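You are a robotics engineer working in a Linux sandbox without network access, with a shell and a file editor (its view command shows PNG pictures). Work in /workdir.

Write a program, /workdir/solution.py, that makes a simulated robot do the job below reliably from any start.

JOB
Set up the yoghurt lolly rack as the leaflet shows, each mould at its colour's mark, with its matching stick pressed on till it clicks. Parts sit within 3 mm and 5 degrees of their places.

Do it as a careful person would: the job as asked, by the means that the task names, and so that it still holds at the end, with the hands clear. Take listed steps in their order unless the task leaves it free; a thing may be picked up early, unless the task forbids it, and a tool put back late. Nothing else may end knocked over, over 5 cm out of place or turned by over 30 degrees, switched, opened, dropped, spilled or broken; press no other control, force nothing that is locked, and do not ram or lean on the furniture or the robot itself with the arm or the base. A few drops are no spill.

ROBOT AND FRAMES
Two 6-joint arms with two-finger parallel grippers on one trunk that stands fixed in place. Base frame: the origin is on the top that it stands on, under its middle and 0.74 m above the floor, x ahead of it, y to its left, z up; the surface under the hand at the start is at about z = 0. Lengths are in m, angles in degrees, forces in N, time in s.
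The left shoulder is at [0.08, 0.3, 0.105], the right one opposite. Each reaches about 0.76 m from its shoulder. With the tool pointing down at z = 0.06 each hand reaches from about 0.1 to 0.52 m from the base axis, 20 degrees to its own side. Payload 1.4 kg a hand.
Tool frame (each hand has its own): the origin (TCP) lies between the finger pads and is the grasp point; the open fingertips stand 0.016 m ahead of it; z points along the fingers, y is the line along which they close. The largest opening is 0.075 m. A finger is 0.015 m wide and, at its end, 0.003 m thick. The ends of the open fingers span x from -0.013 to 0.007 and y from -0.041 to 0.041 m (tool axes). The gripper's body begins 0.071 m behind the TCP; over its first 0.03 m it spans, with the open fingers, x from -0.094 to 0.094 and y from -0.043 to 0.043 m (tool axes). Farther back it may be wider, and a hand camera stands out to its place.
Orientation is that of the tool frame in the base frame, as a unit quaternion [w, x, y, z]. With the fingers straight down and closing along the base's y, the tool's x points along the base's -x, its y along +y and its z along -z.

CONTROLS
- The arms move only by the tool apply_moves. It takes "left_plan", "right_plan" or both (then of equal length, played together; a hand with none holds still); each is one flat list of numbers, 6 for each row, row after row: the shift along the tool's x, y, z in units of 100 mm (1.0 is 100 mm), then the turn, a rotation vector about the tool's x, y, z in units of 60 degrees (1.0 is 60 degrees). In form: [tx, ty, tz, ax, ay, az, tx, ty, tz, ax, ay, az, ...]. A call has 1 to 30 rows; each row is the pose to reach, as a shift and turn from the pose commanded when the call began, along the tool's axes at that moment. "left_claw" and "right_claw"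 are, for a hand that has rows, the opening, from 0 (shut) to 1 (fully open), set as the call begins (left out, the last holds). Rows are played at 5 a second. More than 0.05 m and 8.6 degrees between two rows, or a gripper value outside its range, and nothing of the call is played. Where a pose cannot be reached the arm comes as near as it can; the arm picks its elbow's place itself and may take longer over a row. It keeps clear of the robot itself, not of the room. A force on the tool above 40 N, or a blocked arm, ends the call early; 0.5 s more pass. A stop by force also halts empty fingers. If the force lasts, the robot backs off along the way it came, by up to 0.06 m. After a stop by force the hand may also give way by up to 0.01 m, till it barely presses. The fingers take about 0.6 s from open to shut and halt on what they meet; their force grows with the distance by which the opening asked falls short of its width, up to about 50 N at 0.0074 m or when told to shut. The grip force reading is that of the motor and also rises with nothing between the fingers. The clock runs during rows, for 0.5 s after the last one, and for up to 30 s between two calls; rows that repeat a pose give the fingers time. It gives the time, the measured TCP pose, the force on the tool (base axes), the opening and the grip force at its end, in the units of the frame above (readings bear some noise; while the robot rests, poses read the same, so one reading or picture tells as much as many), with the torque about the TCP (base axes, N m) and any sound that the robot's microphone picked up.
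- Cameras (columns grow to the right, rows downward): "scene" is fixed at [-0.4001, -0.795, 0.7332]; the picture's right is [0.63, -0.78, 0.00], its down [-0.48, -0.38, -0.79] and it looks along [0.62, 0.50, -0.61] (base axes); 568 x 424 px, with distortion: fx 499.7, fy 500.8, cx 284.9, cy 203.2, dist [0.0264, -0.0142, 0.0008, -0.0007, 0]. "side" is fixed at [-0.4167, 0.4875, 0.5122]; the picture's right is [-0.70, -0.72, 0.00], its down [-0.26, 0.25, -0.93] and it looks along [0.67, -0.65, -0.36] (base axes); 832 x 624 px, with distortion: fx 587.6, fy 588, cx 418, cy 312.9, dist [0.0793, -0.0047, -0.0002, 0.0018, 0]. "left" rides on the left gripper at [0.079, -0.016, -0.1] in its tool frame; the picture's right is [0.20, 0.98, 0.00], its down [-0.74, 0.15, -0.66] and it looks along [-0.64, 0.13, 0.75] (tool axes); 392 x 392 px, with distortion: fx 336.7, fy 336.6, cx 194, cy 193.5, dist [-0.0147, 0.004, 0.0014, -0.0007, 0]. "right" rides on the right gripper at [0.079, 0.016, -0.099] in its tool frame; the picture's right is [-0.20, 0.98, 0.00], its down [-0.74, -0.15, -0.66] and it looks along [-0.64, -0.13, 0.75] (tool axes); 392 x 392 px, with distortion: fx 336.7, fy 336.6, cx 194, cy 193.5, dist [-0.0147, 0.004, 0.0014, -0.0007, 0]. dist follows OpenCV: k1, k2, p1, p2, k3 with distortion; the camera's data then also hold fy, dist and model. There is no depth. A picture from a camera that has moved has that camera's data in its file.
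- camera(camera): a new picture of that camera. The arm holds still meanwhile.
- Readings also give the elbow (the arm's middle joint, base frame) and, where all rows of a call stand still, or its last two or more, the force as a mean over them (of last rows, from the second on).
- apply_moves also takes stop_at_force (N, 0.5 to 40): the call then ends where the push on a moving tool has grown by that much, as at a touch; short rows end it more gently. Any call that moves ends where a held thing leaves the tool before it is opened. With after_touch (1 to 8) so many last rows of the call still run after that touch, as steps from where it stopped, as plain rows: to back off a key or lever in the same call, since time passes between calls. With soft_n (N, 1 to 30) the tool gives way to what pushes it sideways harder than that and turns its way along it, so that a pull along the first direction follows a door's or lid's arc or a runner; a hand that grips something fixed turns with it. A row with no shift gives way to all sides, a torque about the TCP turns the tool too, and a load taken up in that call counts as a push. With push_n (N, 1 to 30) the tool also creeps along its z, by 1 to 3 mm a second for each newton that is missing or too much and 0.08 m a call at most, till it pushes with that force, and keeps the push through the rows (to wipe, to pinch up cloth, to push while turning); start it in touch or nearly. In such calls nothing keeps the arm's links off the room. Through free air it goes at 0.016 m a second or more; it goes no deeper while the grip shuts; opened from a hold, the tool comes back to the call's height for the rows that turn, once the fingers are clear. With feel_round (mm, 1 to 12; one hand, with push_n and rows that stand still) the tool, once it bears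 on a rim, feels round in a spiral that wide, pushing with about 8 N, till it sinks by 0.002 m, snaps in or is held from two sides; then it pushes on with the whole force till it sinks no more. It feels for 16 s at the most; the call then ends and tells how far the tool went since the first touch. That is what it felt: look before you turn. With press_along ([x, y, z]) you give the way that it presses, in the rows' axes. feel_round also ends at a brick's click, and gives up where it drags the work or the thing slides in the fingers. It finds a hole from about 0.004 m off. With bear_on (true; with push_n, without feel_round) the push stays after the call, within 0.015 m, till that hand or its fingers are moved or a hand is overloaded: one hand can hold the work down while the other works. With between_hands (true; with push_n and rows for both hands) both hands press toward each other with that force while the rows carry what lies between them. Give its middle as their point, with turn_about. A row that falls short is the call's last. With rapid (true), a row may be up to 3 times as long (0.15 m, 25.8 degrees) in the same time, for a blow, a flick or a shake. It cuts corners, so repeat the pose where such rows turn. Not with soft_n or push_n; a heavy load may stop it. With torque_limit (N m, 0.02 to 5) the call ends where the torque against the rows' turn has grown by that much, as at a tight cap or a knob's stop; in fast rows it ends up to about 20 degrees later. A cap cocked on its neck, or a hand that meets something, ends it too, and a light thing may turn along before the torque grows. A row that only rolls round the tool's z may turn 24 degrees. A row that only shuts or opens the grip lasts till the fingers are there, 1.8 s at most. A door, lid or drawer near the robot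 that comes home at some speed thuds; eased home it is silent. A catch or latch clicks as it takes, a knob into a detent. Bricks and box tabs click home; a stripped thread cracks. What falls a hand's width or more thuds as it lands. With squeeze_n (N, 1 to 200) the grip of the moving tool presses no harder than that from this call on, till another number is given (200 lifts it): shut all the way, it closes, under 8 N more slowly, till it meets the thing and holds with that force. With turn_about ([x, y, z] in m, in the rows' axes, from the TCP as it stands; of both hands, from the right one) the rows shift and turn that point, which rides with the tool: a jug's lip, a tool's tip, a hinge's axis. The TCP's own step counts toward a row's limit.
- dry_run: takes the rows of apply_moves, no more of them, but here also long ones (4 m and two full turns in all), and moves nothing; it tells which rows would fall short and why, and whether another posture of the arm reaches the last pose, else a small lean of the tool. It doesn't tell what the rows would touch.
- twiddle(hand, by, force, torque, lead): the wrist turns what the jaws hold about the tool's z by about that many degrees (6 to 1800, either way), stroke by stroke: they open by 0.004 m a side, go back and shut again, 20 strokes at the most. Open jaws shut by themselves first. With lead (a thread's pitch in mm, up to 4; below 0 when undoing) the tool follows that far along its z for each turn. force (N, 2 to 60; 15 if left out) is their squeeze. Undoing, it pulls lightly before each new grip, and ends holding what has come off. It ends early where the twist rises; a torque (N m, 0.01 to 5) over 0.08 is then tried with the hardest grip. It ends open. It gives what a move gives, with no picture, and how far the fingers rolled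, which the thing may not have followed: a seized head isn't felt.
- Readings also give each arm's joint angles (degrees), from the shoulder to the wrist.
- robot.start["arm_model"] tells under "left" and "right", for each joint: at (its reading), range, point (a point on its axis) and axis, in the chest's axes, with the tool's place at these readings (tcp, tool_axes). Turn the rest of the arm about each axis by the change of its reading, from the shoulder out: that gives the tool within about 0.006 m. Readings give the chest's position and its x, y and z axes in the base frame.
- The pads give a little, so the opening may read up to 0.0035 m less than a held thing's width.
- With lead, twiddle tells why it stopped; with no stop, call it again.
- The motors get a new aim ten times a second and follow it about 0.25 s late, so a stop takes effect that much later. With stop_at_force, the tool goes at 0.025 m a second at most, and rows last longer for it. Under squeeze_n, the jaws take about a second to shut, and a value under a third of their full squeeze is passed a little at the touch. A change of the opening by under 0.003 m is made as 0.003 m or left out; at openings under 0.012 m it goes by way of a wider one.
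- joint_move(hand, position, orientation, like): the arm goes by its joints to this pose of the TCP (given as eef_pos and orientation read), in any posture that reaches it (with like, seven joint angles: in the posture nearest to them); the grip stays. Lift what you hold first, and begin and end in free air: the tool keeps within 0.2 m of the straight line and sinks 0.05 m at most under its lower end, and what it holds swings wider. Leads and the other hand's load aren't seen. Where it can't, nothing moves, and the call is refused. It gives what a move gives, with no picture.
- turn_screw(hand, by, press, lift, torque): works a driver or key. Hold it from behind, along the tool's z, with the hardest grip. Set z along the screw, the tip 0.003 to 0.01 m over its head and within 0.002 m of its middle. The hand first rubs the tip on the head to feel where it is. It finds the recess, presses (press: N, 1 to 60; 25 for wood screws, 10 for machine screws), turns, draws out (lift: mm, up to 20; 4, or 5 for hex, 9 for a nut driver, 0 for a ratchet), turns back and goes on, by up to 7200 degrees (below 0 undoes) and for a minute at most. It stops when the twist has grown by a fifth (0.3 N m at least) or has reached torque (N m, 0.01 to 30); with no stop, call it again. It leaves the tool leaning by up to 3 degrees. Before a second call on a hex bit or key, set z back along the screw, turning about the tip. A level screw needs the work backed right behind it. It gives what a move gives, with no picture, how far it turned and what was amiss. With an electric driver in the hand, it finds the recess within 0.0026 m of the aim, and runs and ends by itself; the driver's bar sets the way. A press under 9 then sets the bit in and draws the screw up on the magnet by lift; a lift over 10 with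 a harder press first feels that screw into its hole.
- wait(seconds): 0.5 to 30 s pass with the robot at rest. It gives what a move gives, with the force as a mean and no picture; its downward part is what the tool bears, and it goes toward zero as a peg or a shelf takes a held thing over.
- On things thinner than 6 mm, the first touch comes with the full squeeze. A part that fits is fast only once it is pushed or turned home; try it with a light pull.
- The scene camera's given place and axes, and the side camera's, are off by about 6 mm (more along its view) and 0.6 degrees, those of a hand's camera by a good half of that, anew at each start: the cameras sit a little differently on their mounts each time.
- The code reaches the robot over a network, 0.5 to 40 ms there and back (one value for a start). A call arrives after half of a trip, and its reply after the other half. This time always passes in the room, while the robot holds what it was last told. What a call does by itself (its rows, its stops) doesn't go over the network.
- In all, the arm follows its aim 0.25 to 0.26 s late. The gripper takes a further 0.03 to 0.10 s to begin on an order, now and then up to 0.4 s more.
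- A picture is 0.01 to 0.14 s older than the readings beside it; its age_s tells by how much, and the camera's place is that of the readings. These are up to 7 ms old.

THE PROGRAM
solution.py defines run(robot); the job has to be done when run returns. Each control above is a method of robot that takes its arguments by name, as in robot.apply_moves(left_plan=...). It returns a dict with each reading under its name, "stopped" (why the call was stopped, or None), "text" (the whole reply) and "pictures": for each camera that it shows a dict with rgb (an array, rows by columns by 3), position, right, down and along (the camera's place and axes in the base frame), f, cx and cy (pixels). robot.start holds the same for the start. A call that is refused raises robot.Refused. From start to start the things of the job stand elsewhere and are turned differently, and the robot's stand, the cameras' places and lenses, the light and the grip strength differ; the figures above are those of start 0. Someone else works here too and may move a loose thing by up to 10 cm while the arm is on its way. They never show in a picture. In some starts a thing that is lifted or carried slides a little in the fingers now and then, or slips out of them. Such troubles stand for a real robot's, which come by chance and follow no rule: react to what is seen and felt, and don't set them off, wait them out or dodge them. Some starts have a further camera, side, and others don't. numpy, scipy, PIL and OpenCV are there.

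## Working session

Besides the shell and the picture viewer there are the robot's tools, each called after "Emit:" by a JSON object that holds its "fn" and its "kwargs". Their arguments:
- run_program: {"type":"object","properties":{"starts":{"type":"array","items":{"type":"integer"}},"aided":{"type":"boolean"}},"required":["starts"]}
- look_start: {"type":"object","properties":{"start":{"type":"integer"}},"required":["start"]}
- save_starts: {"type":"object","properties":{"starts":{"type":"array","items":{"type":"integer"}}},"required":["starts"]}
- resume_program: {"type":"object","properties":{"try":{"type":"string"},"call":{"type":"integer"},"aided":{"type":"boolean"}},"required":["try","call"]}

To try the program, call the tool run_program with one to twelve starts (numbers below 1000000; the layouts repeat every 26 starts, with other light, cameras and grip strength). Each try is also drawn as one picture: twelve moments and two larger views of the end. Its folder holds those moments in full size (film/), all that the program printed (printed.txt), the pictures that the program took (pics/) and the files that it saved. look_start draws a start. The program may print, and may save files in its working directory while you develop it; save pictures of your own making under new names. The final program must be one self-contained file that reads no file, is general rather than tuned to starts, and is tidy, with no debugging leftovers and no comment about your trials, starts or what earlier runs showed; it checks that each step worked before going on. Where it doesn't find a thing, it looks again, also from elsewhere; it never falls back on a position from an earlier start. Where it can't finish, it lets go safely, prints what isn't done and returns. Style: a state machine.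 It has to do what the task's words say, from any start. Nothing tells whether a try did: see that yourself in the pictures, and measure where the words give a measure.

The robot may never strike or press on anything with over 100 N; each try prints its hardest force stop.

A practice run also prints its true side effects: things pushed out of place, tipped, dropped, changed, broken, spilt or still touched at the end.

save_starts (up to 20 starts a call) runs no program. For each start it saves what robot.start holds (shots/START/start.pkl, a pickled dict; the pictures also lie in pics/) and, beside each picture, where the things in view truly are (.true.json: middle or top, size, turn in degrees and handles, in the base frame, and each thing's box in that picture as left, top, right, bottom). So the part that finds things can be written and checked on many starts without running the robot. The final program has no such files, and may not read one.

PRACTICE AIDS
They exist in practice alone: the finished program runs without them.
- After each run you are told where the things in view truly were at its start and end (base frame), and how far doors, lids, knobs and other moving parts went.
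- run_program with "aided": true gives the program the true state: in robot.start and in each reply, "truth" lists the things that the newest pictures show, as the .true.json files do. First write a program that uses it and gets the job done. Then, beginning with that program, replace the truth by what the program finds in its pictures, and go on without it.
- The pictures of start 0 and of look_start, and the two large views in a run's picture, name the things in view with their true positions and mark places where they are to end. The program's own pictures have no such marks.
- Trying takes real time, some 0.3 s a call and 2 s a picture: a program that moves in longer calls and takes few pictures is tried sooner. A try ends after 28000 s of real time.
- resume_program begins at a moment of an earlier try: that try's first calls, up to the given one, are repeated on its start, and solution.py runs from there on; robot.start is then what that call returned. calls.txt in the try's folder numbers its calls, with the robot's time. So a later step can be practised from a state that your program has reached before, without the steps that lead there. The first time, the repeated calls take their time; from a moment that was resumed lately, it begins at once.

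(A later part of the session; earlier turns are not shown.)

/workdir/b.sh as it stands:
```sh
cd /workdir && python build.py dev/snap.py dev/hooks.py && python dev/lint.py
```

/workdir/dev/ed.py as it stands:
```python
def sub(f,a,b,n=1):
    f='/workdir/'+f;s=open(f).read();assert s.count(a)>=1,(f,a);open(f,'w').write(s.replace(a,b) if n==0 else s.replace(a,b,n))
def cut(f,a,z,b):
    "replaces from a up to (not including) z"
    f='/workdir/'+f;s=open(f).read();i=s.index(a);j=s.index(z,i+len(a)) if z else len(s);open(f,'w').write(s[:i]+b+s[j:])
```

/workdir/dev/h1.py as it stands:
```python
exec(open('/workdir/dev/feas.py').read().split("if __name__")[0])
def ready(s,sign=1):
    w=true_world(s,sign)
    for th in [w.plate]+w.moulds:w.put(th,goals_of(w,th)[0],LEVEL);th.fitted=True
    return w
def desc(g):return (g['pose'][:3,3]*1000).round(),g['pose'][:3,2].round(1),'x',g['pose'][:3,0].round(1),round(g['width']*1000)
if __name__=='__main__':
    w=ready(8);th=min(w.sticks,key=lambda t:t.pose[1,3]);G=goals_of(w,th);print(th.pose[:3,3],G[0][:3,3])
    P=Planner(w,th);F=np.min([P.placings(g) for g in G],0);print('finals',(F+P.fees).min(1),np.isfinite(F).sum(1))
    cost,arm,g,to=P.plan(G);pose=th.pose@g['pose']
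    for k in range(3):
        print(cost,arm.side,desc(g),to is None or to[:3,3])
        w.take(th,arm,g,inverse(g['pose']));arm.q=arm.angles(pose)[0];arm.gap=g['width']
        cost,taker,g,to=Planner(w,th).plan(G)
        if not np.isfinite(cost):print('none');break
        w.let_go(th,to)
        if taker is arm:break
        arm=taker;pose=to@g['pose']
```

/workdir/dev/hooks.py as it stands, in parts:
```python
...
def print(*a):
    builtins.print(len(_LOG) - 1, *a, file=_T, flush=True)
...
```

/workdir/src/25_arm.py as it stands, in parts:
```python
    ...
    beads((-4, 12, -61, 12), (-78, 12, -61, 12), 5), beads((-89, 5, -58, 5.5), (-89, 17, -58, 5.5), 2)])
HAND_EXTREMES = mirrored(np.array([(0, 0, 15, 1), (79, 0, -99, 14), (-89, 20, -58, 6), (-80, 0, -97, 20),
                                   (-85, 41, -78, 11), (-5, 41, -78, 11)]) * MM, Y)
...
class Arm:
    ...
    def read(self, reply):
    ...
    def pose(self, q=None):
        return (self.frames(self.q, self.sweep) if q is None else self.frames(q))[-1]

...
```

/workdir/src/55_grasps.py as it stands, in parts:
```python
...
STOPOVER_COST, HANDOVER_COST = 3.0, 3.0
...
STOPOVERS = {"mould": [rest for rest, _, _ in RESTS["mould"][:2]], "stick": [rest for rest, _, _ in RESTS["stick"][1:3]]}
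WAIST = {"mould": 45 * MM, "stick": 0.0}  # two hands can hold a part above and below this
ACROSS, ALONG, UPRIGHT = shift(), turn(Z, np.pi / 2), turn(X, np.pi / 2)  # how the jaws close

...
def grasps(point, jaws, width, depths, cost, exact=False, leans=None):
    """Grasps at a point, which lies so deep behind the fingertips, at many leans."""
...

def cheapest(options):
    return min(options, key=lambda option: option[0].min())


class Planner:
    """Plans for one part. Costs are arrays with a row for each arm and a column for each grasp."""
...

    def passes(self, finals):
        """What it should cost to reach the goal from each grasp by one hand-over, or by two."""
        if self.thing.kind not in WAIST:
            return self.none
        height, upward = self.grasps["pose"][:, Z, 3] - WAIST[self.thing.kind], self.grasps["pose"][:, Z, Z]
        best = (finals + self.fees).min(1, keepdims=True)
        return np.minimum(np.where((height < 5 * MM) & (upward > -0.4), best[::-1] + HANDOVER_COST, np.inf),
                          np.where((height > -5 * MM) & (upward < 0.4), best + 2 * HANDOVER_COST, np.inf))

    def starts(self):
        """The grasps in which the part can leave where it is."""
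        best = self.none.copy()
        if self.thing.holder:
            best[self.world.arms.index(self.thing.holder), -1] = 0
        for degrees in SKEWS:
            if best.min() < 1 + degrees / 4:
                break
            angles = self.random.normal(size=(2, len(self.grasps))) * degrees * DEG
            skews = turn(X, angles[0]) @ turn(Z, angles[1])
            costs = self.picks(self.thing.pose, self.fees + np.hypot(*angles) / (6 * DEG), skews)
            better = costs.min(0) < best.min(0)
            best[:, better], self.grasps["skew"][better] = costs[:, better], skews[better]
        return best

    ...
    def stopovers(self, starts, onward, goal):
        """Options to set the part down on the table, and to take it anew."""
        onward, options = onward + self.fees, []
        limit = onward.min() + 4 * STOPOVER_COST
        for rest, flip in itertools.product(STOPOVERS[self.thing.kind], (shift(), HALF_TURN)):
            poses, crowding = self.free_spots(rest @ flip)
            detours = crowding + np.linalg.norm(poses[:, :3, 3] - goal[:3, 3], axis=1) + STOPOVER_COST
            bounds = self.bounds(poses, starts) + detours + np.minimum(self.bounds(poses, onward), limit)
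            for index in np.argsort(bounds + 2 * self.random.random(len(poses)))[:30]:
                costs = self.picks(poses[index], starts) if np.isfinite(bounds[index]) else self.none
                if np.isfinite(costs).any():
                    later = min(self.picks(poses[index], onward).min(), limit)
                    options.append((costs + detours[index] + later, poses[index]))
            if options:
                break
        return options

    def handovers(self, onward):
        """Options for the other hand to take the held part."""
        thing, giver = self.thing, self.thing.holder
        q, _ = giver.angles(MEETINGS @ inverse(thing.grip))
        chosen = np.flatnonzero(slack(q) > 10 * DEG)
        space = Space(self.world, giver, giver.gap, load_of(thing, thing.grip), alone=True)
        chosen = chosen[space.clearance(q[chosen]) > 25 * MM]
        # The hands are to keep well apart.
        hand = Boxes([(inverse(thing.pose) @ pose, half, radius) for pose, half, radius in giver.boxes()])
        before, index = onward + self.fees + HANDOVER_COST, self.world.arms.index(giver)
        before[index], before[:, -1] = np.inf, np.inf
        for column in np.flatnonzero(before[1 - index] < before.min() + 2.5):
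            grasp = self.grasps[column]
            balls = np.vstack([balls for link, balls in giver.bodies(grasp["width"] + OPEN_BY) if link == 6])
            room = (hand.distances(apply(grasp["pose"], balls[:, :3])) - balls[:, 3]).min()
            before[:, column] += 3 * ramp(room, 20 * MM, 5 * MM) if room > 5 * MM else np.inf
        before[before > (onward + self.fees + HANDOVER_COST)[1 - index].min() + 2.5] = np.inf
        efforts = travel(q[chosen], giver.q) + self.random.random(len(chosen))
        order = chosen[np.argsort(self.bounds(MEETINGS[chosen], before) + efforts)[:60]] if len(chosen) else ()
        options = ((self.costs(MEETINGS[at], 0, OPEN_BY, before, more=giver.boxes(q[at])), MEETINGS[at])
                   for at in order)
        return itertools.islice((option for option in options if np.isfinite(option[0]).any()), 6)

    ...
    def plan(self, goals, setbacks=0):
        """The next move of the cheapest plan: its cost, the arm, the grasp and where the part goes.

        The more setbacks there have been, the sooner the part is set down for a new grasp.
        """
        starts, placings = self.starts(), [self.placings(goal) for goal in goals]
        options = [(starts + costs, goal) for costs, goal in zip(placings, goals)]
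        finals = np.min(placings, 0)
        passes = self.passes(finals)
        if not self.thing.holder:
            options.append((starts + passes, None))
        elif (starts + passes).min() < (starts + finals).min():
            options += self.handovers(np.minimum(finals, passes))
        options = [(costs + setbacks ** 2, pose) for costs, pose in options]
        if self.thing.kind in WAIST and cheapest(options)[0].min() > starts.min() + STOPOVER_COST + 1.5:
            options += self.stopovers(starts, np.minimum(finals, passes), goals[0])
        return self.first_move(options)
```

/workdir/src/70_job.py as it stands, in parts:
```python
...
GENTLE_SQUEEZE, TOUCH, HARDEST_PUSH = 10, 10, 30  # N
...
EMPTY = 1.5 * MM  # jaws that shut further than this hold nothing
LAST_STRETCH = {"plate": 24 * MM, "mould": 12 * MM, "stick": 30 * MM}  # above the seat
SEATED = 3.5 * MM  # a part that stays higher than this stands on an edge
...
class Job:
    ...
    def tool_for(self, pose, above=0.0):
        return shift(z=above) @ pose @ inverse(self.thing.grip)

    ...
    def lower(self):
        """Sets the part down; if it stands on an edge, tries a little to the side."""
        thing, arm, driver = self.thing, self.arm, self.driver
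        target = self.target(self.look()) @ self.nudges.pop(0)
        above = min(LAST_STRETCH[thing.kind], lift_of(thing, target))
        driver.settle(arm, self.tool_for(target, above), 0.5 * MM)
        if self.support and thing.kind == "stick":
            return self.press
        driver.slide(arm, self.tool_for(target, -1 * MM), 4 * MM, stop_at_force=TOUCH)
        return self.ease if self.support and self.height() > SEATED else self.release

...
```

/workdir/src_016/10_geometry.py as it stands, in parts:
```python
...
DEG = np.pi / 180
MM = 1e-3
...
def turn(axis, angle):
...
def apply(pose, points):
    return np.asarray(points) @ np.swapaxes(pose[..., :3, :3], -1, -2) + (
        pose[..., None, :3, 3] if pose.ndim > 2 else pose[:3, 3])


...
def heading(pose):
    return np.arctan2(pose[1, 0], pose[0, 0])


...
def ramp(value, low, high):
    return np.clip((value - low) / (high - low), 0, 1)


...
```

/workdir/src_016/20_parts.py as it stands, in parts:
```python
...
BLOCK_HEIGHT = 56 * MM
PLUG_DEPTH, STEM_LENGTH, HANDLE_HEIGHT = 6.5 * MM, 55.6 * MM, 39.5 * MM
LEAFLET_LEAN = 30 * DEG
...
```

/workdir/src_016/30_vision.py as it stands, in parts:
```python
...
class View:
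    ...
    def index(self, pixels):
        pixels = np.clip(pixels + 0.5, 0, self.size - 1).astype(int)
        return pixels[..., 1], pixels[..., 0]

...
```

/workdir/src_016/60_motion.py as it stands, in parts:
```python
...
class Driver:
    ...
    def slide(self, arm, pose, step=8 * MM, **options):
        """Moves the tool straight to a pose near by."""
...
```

```bash
cd /workdir && grep -h -A3 "plan.*skew [1-9]" runs/016*/trace.txt | grep "plan\|taken\|take:" | cut -c1-130 | head -20; python - <<'E'
exec(open('/workdir/dev/ed.py').read())
cut('src/55_grasps.py','    def passes(self, finals):','    def starts(self):','''    def passes(self, onward):
        """What it should cost to go on from each grasp, if the other hand takes the part over."""
        costs, poses = self.none.copy(), self.grasps["pose"]
        for row, later in zip(costs, (onward + self.fees)[::-1] if self.thing.colour else ()):
            chosen = np.flatnonzero(later < later.min() + 2.5)
            chosen = chosen[::len(chosen) // 120 + 1]
            row[:] = (crowding(poses, poses[chosen]) + later[chosen]).min(1, initial=np.inf)
        return costs + HANDOVER_COST

''')
cut('src/55_grasps.py','        # The hands are to keep well apart.','        efforts = ','''        before = onward + self.fees + HANDOVER_COST + crowding(self.grasps["pose"][-1:], self.grasps["pose"])
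        before[self.world.arms.index(giver)] = np.inf
        before[before > before.min() + 2.5] = np.inf
''')
sub('src/55_grasps.py','''        passes = self.passes(finals)
''','''        passes = self.passes(finals)
        passes = np.minimum(passes, self.passes(passes))
''')
sub('src/55_grasps.py','if self.thing.kind in WAIST and cheapest','if self.thing.colour and cheapest')
sub('src/55_grasps.py','''WAIST = {"mould": 45 * MM, "stick": 0.0}  # two hands can hold a part above and below this
''','')
sub('src/55_grasps.py','''def cheapest(options):''','''def crowding(first, second):
    """What it costs for two hands to be this near each other, for each pair of their poses."""
    a, b = (apply(poses, ROUGH_HAND[:, :3]).reshape(-1, 3).astype(np.float32) for poses in (first, second))
    apart = np.sqrt(np.abs((a ** 2).sum(1)[:, None] + (b ** 2).sum(1) - 2 * a @ b.T))
    apart = apart.reshape(len(first), len(ROUGH_HAND), len(second), len(ROUGH_HAND))
    radii = ROUGH_HAND[:, 3].astype(np.float32)
    room = ((apart - radii[:, None, None]).min(1) - radii).min(2)
    return np.where(room > 2 * MM, 3 * ramp(room, 18 * MM, 2 * MM), np.inf)


def cheapest(options):''')
sub('src/55_grasps.py','''detours = crowding +''','''detours = cramped +''')
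sub('src/55_grasps.py','''poses, crowding = self.free_spots''','''poses, cramped = self.free_spots''')
sub('src/25_arm.py','''HAND_EXTREMES =''','''ROUGH_HAND = np.array([(0, 0, 5, 13), (-12, 0, -16, 20), (-8, 0, -48, 28), (-50, 0, -52, 28), (-15, 0, -85, 42),
                       (-70, 0, -85, 42), (-44, 0, -160, 50), (35, 0, -115, 14), (79, 0, -99, 28)]) * MM
HAND_EXTREMES =''')
E
python dev/h1.py; time sh feas.sh
```

```text
229 plan 6.4 right [-25.  11.  -1.] [ 0.5 -0.8  0. ] 10 skew 4 True
239 take: the hand met something on its way to the orange stick
242 plan 7.6 right [-25.  11.  -1.] [ 0.5 -0.8  0. ] 10 skew 7 True
252 take: the hand met something on its way to the orange stick
473 plan 8.0 right [-18.  13.  -1.] [ 0. -1.  0.] 10 skew 10 True
483 take: the hand met something on its way to the orange stick
486 plan 8.0 left [-28.   9.  -1.] [ 0.7 -0.7 -0. ] 10 skew 8 True
497 take: the hand met something on its way to the orange stick
500 plan 8.2 left [ 0.  9. 23.] [-0.  -0.9  0.5] 21 skew 13 [0.28 0.45 0.02]
512 orange stick taken [ 0.2  0.1  0.  -0.3  0.1 -0.4] gap 20.8 True
516 plan 5.3 left [ 2.  8. 22.] [-0.2 -0.9  0.5] 21 skew 13 [0.31 0.49 0.02]
431 plan 10.6 right [  0.  11. -23.] [-0.  -1.  -0.1] 12 skew 14 [ 0.09 -0.53  0.02]
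441 blue stick taken [ 0.3 -0.   0.3  0.8  0.9 -0.4] gap 10.8 False
445 plan 5.6 right [ -3.  13. -19.] [ 0.2 -1.  -0.1] 12 skew 14 [ 0.15 -0.56  0.02]
[ 0.127 -0.672  0.017] [ 0.22  -0.319  0.091]
finals [  inf 1.354] [ 0 24]
7.554005604893232 right (array([ 0.,  2., 26.]), array([-0. , -0.7, -0.7]), 'x', array([-0. , -0.7,  0.7]), 21) True
7.554005604893232 left (array([ -3.,   0., -31.]), array([ 1. , -0. , -0.2]), 'x', array([ 0.2, -0. ,  1. ]), 3) [ 0.321 -0.056  0.234]
4.354005604893231 right (array([-0., -0., 27.]), array([ 0. ,  0.1, -1. ]), 'x', array([-0. , -1. , -0.1]), 21) [ 0.379 -0.099  0.248]
0 21s s_5RL/29 s_5R> s_2R/29 s_5R> s_2R/29
1 36s m5L> s_4R> s_1L s_5R> s_2R/29 s_7RL/54
2 11s s_3R/54 s_5R> s_2R/29 s_3R/54
3 25s s_5R> s_2R/29 s_5R> s_2R/29 s8[21]R/66 s12[24]RLR s3R/54
4 15s s_3R/72 s_8[13]LR s_1R/48 s5R/42 s1R/29
5 10s s_3R/54 s_5R> s_2R/29
6 16s m2L/36 s_4RL s_5R> s_1L/48
7 25s m4R> s_5[5]RL s_4RL s_5R> s_2R/29 s_6R> s_2R/29
8 16s s_3R/54 s_8[5]RL/36 s_8RLR s7RLR
9 17s s_8[7]L> s_2L/29 s_4RL s_3L/59 s5L> s_1L/29
10 36s m_6RL s_4RL s_4R> s_1R/29 s_5RL/29 s_15R> s_10LR
11 19s m2L/29 s_13[33]R> s_2R/29 s_2R/53 s2R/42 FAIL(stick [ 0.69 -0.51  0.02] up0.0)
12 22s m2L/29 m5R> s_4R/48 s_5R> s_2R/29 s_5R> s_2R/29
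13 28s s_10[18]R> s_2R/29 s_5R> s_2R/29 s_5R> s_2R/29 s2R/42 s7RLR
14 21s s_4RL s_5R> s_2R/29 s_8RL/54
15 10s m3L s_4RL s_5RL/29
16 19s s_4RL s_6RL s_5R> s_2L/29
17 16s m5R> s_4RL s_5R> s_2R/36 s3R s3R
18 20s s_4RL s_6R> s_2L/36 s_4RL s5L/29
19 23s m4R> s_5RL s_3R/54 s_5R> s_2R/29 s_6RLR
20 28s s_5R> s_2R/29 s_8RLR s_7RLR
21 25s m2R/36 m4R> s_3R/48 s_5RL s_5R> s_1L/42 s8[19]L/59
22 18s m1L/29 m5L> s_4RL s_5R> s_1L/42
23 12s m3R/54 s_5RL/42 s_5R> s_2R/29
24 14s m2R/29 s_4RL/29 s_5RL/48 s_5R> s_2R/29
25 18s m_4L> m_2L/53 m2R/36 s_3R/59 s_7[12]R/78 s_5R> s_2R/29 s2R/36
real	4m25.133s
user	8m10.131s
sys	0m18.447s
```

```bash
cd /workdir && diff -rq src src_016; cat > dev/h2.py <<'E'
exec(open('/workdir/dev/h1.py').read().split("if __name__")[0])
for s in (11,3,13,10):
  w=ready(s);a=w.arms[1];print(s,a.foot[:2,3],'block',w.block.pose[:2,3].round(2),round(heading(w.block.pose)/DEG),'leaflet',w.leaflet.pose[:2,3].round(2))
  for t in true_things(s):
    if t['name']=='lolly stick':
        d=np.array(t['centre'][:2])-a.foot[:2,3];print('  ',t['centre'],t['yaw'],t['tilt'],'r %.3f'%np.linalg.norm(d),'axis vs radial %.0f'%((t['yaw']+90-np.degrees(np.arctan2(d[1],d[0]))+90)%180-90))
E
python dev/h2.py
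```

```text
Files src/25_arm.py and src_016/25_arm.py differ
Files src/40_world.py and src_016/40_world.py differ
Files src/55_grasps.py and src_016/55_grasps.py differ
Files src/70_job.py and src_016/70_job.py differTraceback (most recent call last):
  File "/workdir/dev/h2.py", line 1, in <module>
    exec(open('/workdir/dev/h1.py').read().split("if __name__")[0])
    ~~~~^^^^^^^^^^^^^^^^^^^^^^^^^^^^^^^^^^^^^^^^^^^^^^^^^^^^^^^^^^^
  File "<string>", line 1
    exec(open('/workdir/dev/feas.py').read().split("
                                                   ^
SyntaxError: unterminated string literal (detected at line 1)
```

Emit:
{"fn": "look_start", "kwargs": {"start": 11}}

```text
time_s: 0.0
left_eef_pos: [0.307, 0.298, 0.131]
left_orientation: [0.0, -0.002, 1.0, -0.001]
left_contact_force: [-0.6, -0.2, 0.0]
left_ft_torque: [0.02, 0.03, 0.01]
left_finger_gap: 0.075
left_grasp_force: 0.0
left_joint angles: [0.3, 4.1, 0.0, 99.0, 76.9, 89.9, 0.5]
left_elbow: [0.0991, 0.2999, 0.3679]
right_eef_pos: [0.3986, -0.298, 0.1308]
right_orientation: [0.001, 0.001, 1.0, 0.002]
right_contact_force: [-0.3, 0.7, -0.8]
right_ft_torque: [-0.02, 0.01, 0.0]
right_finger_gap: 0.075
right_grasp_force: 0.0
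right_joint angles: [0.2, 24.9, 0.0, 72.8, 82.2, 89.8, 0.3]
right_elbow: [0.191, -0.2989, 0.3439]
chest position: [0.0001, 0.0, 0.105]
chest axes: [[1.0, 0.0, 0.0], [0.0, 1.0, 0.0], [0.0, 0.0, 1.0]]
pictures: runs/017_start11/pics/000_scene.png, runs/017_start11/pics/000_right.png, runs/017_start11/pics/000_left.png, runs/017_start11/pics/000_side.png
```

```bash
cd /workdir && sed -i "1s/.*/exec(open('\/workdir\/dev\/h1.py').read().split('\\\\nif __name__')[0])/" dev/h2.py && head -1 dev/h2.py && python dev/h2.py
```

```text
exec(open('/workdir/dev/h1.py').read().split('\nif __name__')[0])
11 [ 0.06 -0.3 ] block [ 0.61 -0.41] -45 leaflet [ 0.49 -0.05]
   [0.576, -0.378, 0.055] -45.0 0 r 0.522 axis vs radial 54
   [0.507, -0.456, 0.053] -60.0 9 r 0.473 axis vs radial 49
   [0.698, -0.508, 0.018] -59.0 90 r 0.671 axis vs radial 49
   [0.494, -0.594, 0.018] -141.0 90 r 0.524 axis vs radial -17
   [0.756, -0.24, 0.018] -127.0 90 r 0.699 axis vs radial -42
3 [ 0.06 -0.3 ] block [ 0.69 -0.36] -63 leaflet [ 0.53 -0.06]
   [0.672, -0.324, 0.055] -63.0 0 r 0.612 axis vs radial 29
   [0.461, -0.481, 0.018] -127.0 90 r 0.440 axis vs radial -13
   [0.75, -0.423, 0.054] -143.0 2 r 0.701 axis vs radial -43
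   [0.583, -0.547, 0.018] -148.0 90 r 0.578 axis vs radial -33
   [0.735, -0.292, 0.055] -63.0 0 r 0.675 axis vs radial 26
13 [ 0.06 -0.3 ] block [ 0.61 -0.41] -45 leaflet [ 0.5  -0.04]
   [0.576, -0.378, 0.055] -45.0 0 r 0.522 axis vs radial 54
   [0.351, -0.424, 0.018] -116.0 90 r 0.316 axis vs radial -3
   [0.667, -0.465, 0.054] -157.0 3 r 0.629 axis vs radial -52
   [0.578, -0.542, 0.018] -103.0 90 r 0.572 axis vs radial 12
   [0.722, -0.272, 0.018] -136.0 90 r 0.663 axis vs radial -48
10 [ 0.06 -0.3 ] block [ 0.29 -0.47] -90 leaflet [ 0.47 -0.13]
   [0.328, -0.343, 0.014] -47.0 74 r 0.271 axis vs radial 52
   [0.22, -0.425, 0.055] -90.0 0 r 0.203 axis vs radial 38
   [0.338, -0.655, 0.021] 175.0 112 r 0.451 axis vs radial -43
   [0.107, -0.473, 0.018] 48.0 90 r 0.179 axis vs radial 33
   [0.453, -0.402, 0.018] 97.0 90 r 0.406 axis vs radial 22
```

View /workdir/runs/017_start11/pics/000_scene.png

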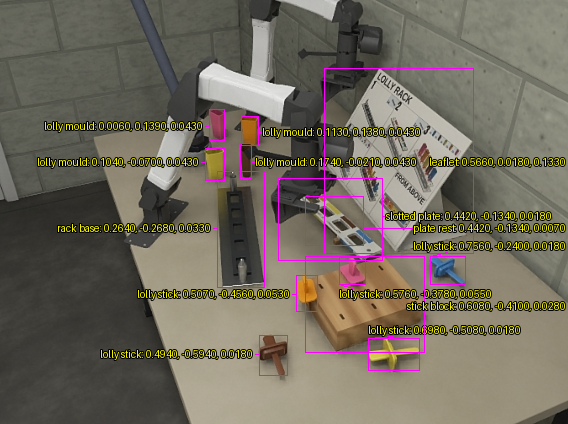

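```bash
cd /workdir && cat > dev/h3.py <<'E'
exec(open('/workdir/dev/h1.py').read().split('\nif __name__')[0])
w=ready(11);rng=np.random.default_rng(0)
for th in w.sticks:
    if th.pose[0,3]<.65:continue
    print(th.pose[:3,3]);P=Planner(w,th)
    for op in (8,14,24,34):
        res=[]
        for it in range(60):
            ang=rng.normal(size=(2,len(P.grasps)))*rng.choice([18,28])*DEG;sk=turn(X,ang[0])@turn(Z,ang[1])
            c=P.costs(th.pose,.012,op*MM,P.fees,sk)[1]
            res+=[(np.hypot(*ang[:,i])/DEG,c[i],i,ang[:,i]/DEG) for i in np.flatnonzero(np.isfinite(c))]
        res.sort(key=lambda r:r[0]/6+r[1]);print(' opening',op,len(res))
        for r in res[:3]:print('    skew %.0f cost %.1f'%r[:2],r[3].round(),desc(P.grasps[r[2]])[::4],'tool z',(th.pose@P.grasps['pose'][r[2]]@turn(X,r[3][0]*DEG))[:3,2].round(2))
E
time python dev/h3.py
```

```text
[ 0.75  -0.235  0.017]
 opening 8 0
 opening 14 1
    skew 52 cost 3.3 [45. 25.] (array([ 0., 10., 36.]), 21) tool z [ 0.55  0.48 -0.69]
 opening 24 3
    skew 34 cost 2.5 [-34.  -1.] (array([ 0.,  7., 41.]), 21) tool z [ 0.78  0.11 -0.62]
    skew 34 cost 2.6 [-34.  -1.] (array([ 0.,  7., 41.]), 21) tool z [ 0.78  0.12 -0.61]
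    skew 40 cost 2.8 [-40.  -4.] (array([ 0.,  7., 41.]), 21) tool z [ 0.8   0.2  -0.57]
 opening 34 0
[ 0.691 -0.512  0.017]
 opening 8 0
 opening 14 0
 opening 24 1
    skew 33 cost 2.3 [12. 31.] (array([ 0.,  6., 36.]), 21) tool z [ 0.78  0.23 -0.58]
 opening 34 0
real	0m30.909s
user	0m28.811s
sys	0m1.599s
```

```bash
cd /workdir && python - <<'E'
exec(open('/workdir/dev/ed.py').read())
sub('src/70_job.py','"mould": 12 * MM, "stick": 30 * MM}  # above','"mould": 16 * MM, "stick": 30 * MM}  # above')
sub('src/70_job.py','''        driver.slide(arm, self.tool_for(target, -1 * MM), 4 * MM, stop_at_force=TOUCH)
''','''        # Each of these short steps makes up for the joints' friction in the one before.
        for height in (0.85 * above, 0.7 * above, 0.55 * above, -1 * MM)[0 if self.support else -1:]:
            if driver.slide(arm, self.tool_for(target, height), 4 * MM, stop_at_force=TOUCH)["stopped"]:
                break
''')
sub('src/20_parts.py','PLUG_DEPTH, STEM_LENGTH, HANDLE_HEIGHT = 6.5 * MM, 55.6 * MM, 39.5 * MM','PLUG_DEPTH = 6.5 * MM')
E
sh b.sh; grep -h "found" runs/016*/trace.txt | awk '$1>45' | cut -c1-100 | head -30; for s in 2 6 7 9 15 4; do grep -m1 "> locate" runs/016_start$s/trace.txt; done; free -m | head -2
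```

```text
unused local back in camera_jacobian
unused local frames in centres
unused local frames in boxes
unused local hue in measure_features
unused local labels in blobs
unused local centres in blobs
unused local pieces in resting_guesses
unused local lowered in tumbled_guesses
unused local pose in merit
unused local rough in merit
unused local heights in plate
unused local least in guesses
unused local rank in small
unused local patch in small
unused local hand in in_hand
unused local patch in in_hand
unused local pose in lowest
unused local at in hover
unused local blockers in look_at
unused globals ['SLOT', 'UPRIGHT', '_', '_JOB', 'os']
unused members []
unknown self attrs []
72 found base [ 0.25  -0.193  0.   ] up 1.00 moved 64
551 found brown stick [ 0.105 -0.469  0.015] up 0.28 None
350 found orange stick [-0.032  0.16   0.014] up 0.29 moved 97
451 found brown stick [ 0.272 -0.284  0.017] up -0.38 moved 8
40 > locate plate None None
25 > locate plate None None
70 > locate plate None None
24 > locate plate None None
26 > locate plate None None
28 > locate plate None None
               total        used        free      shared  buff/cache   available
Mem:            3984         325        3637          13         249        3658
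```

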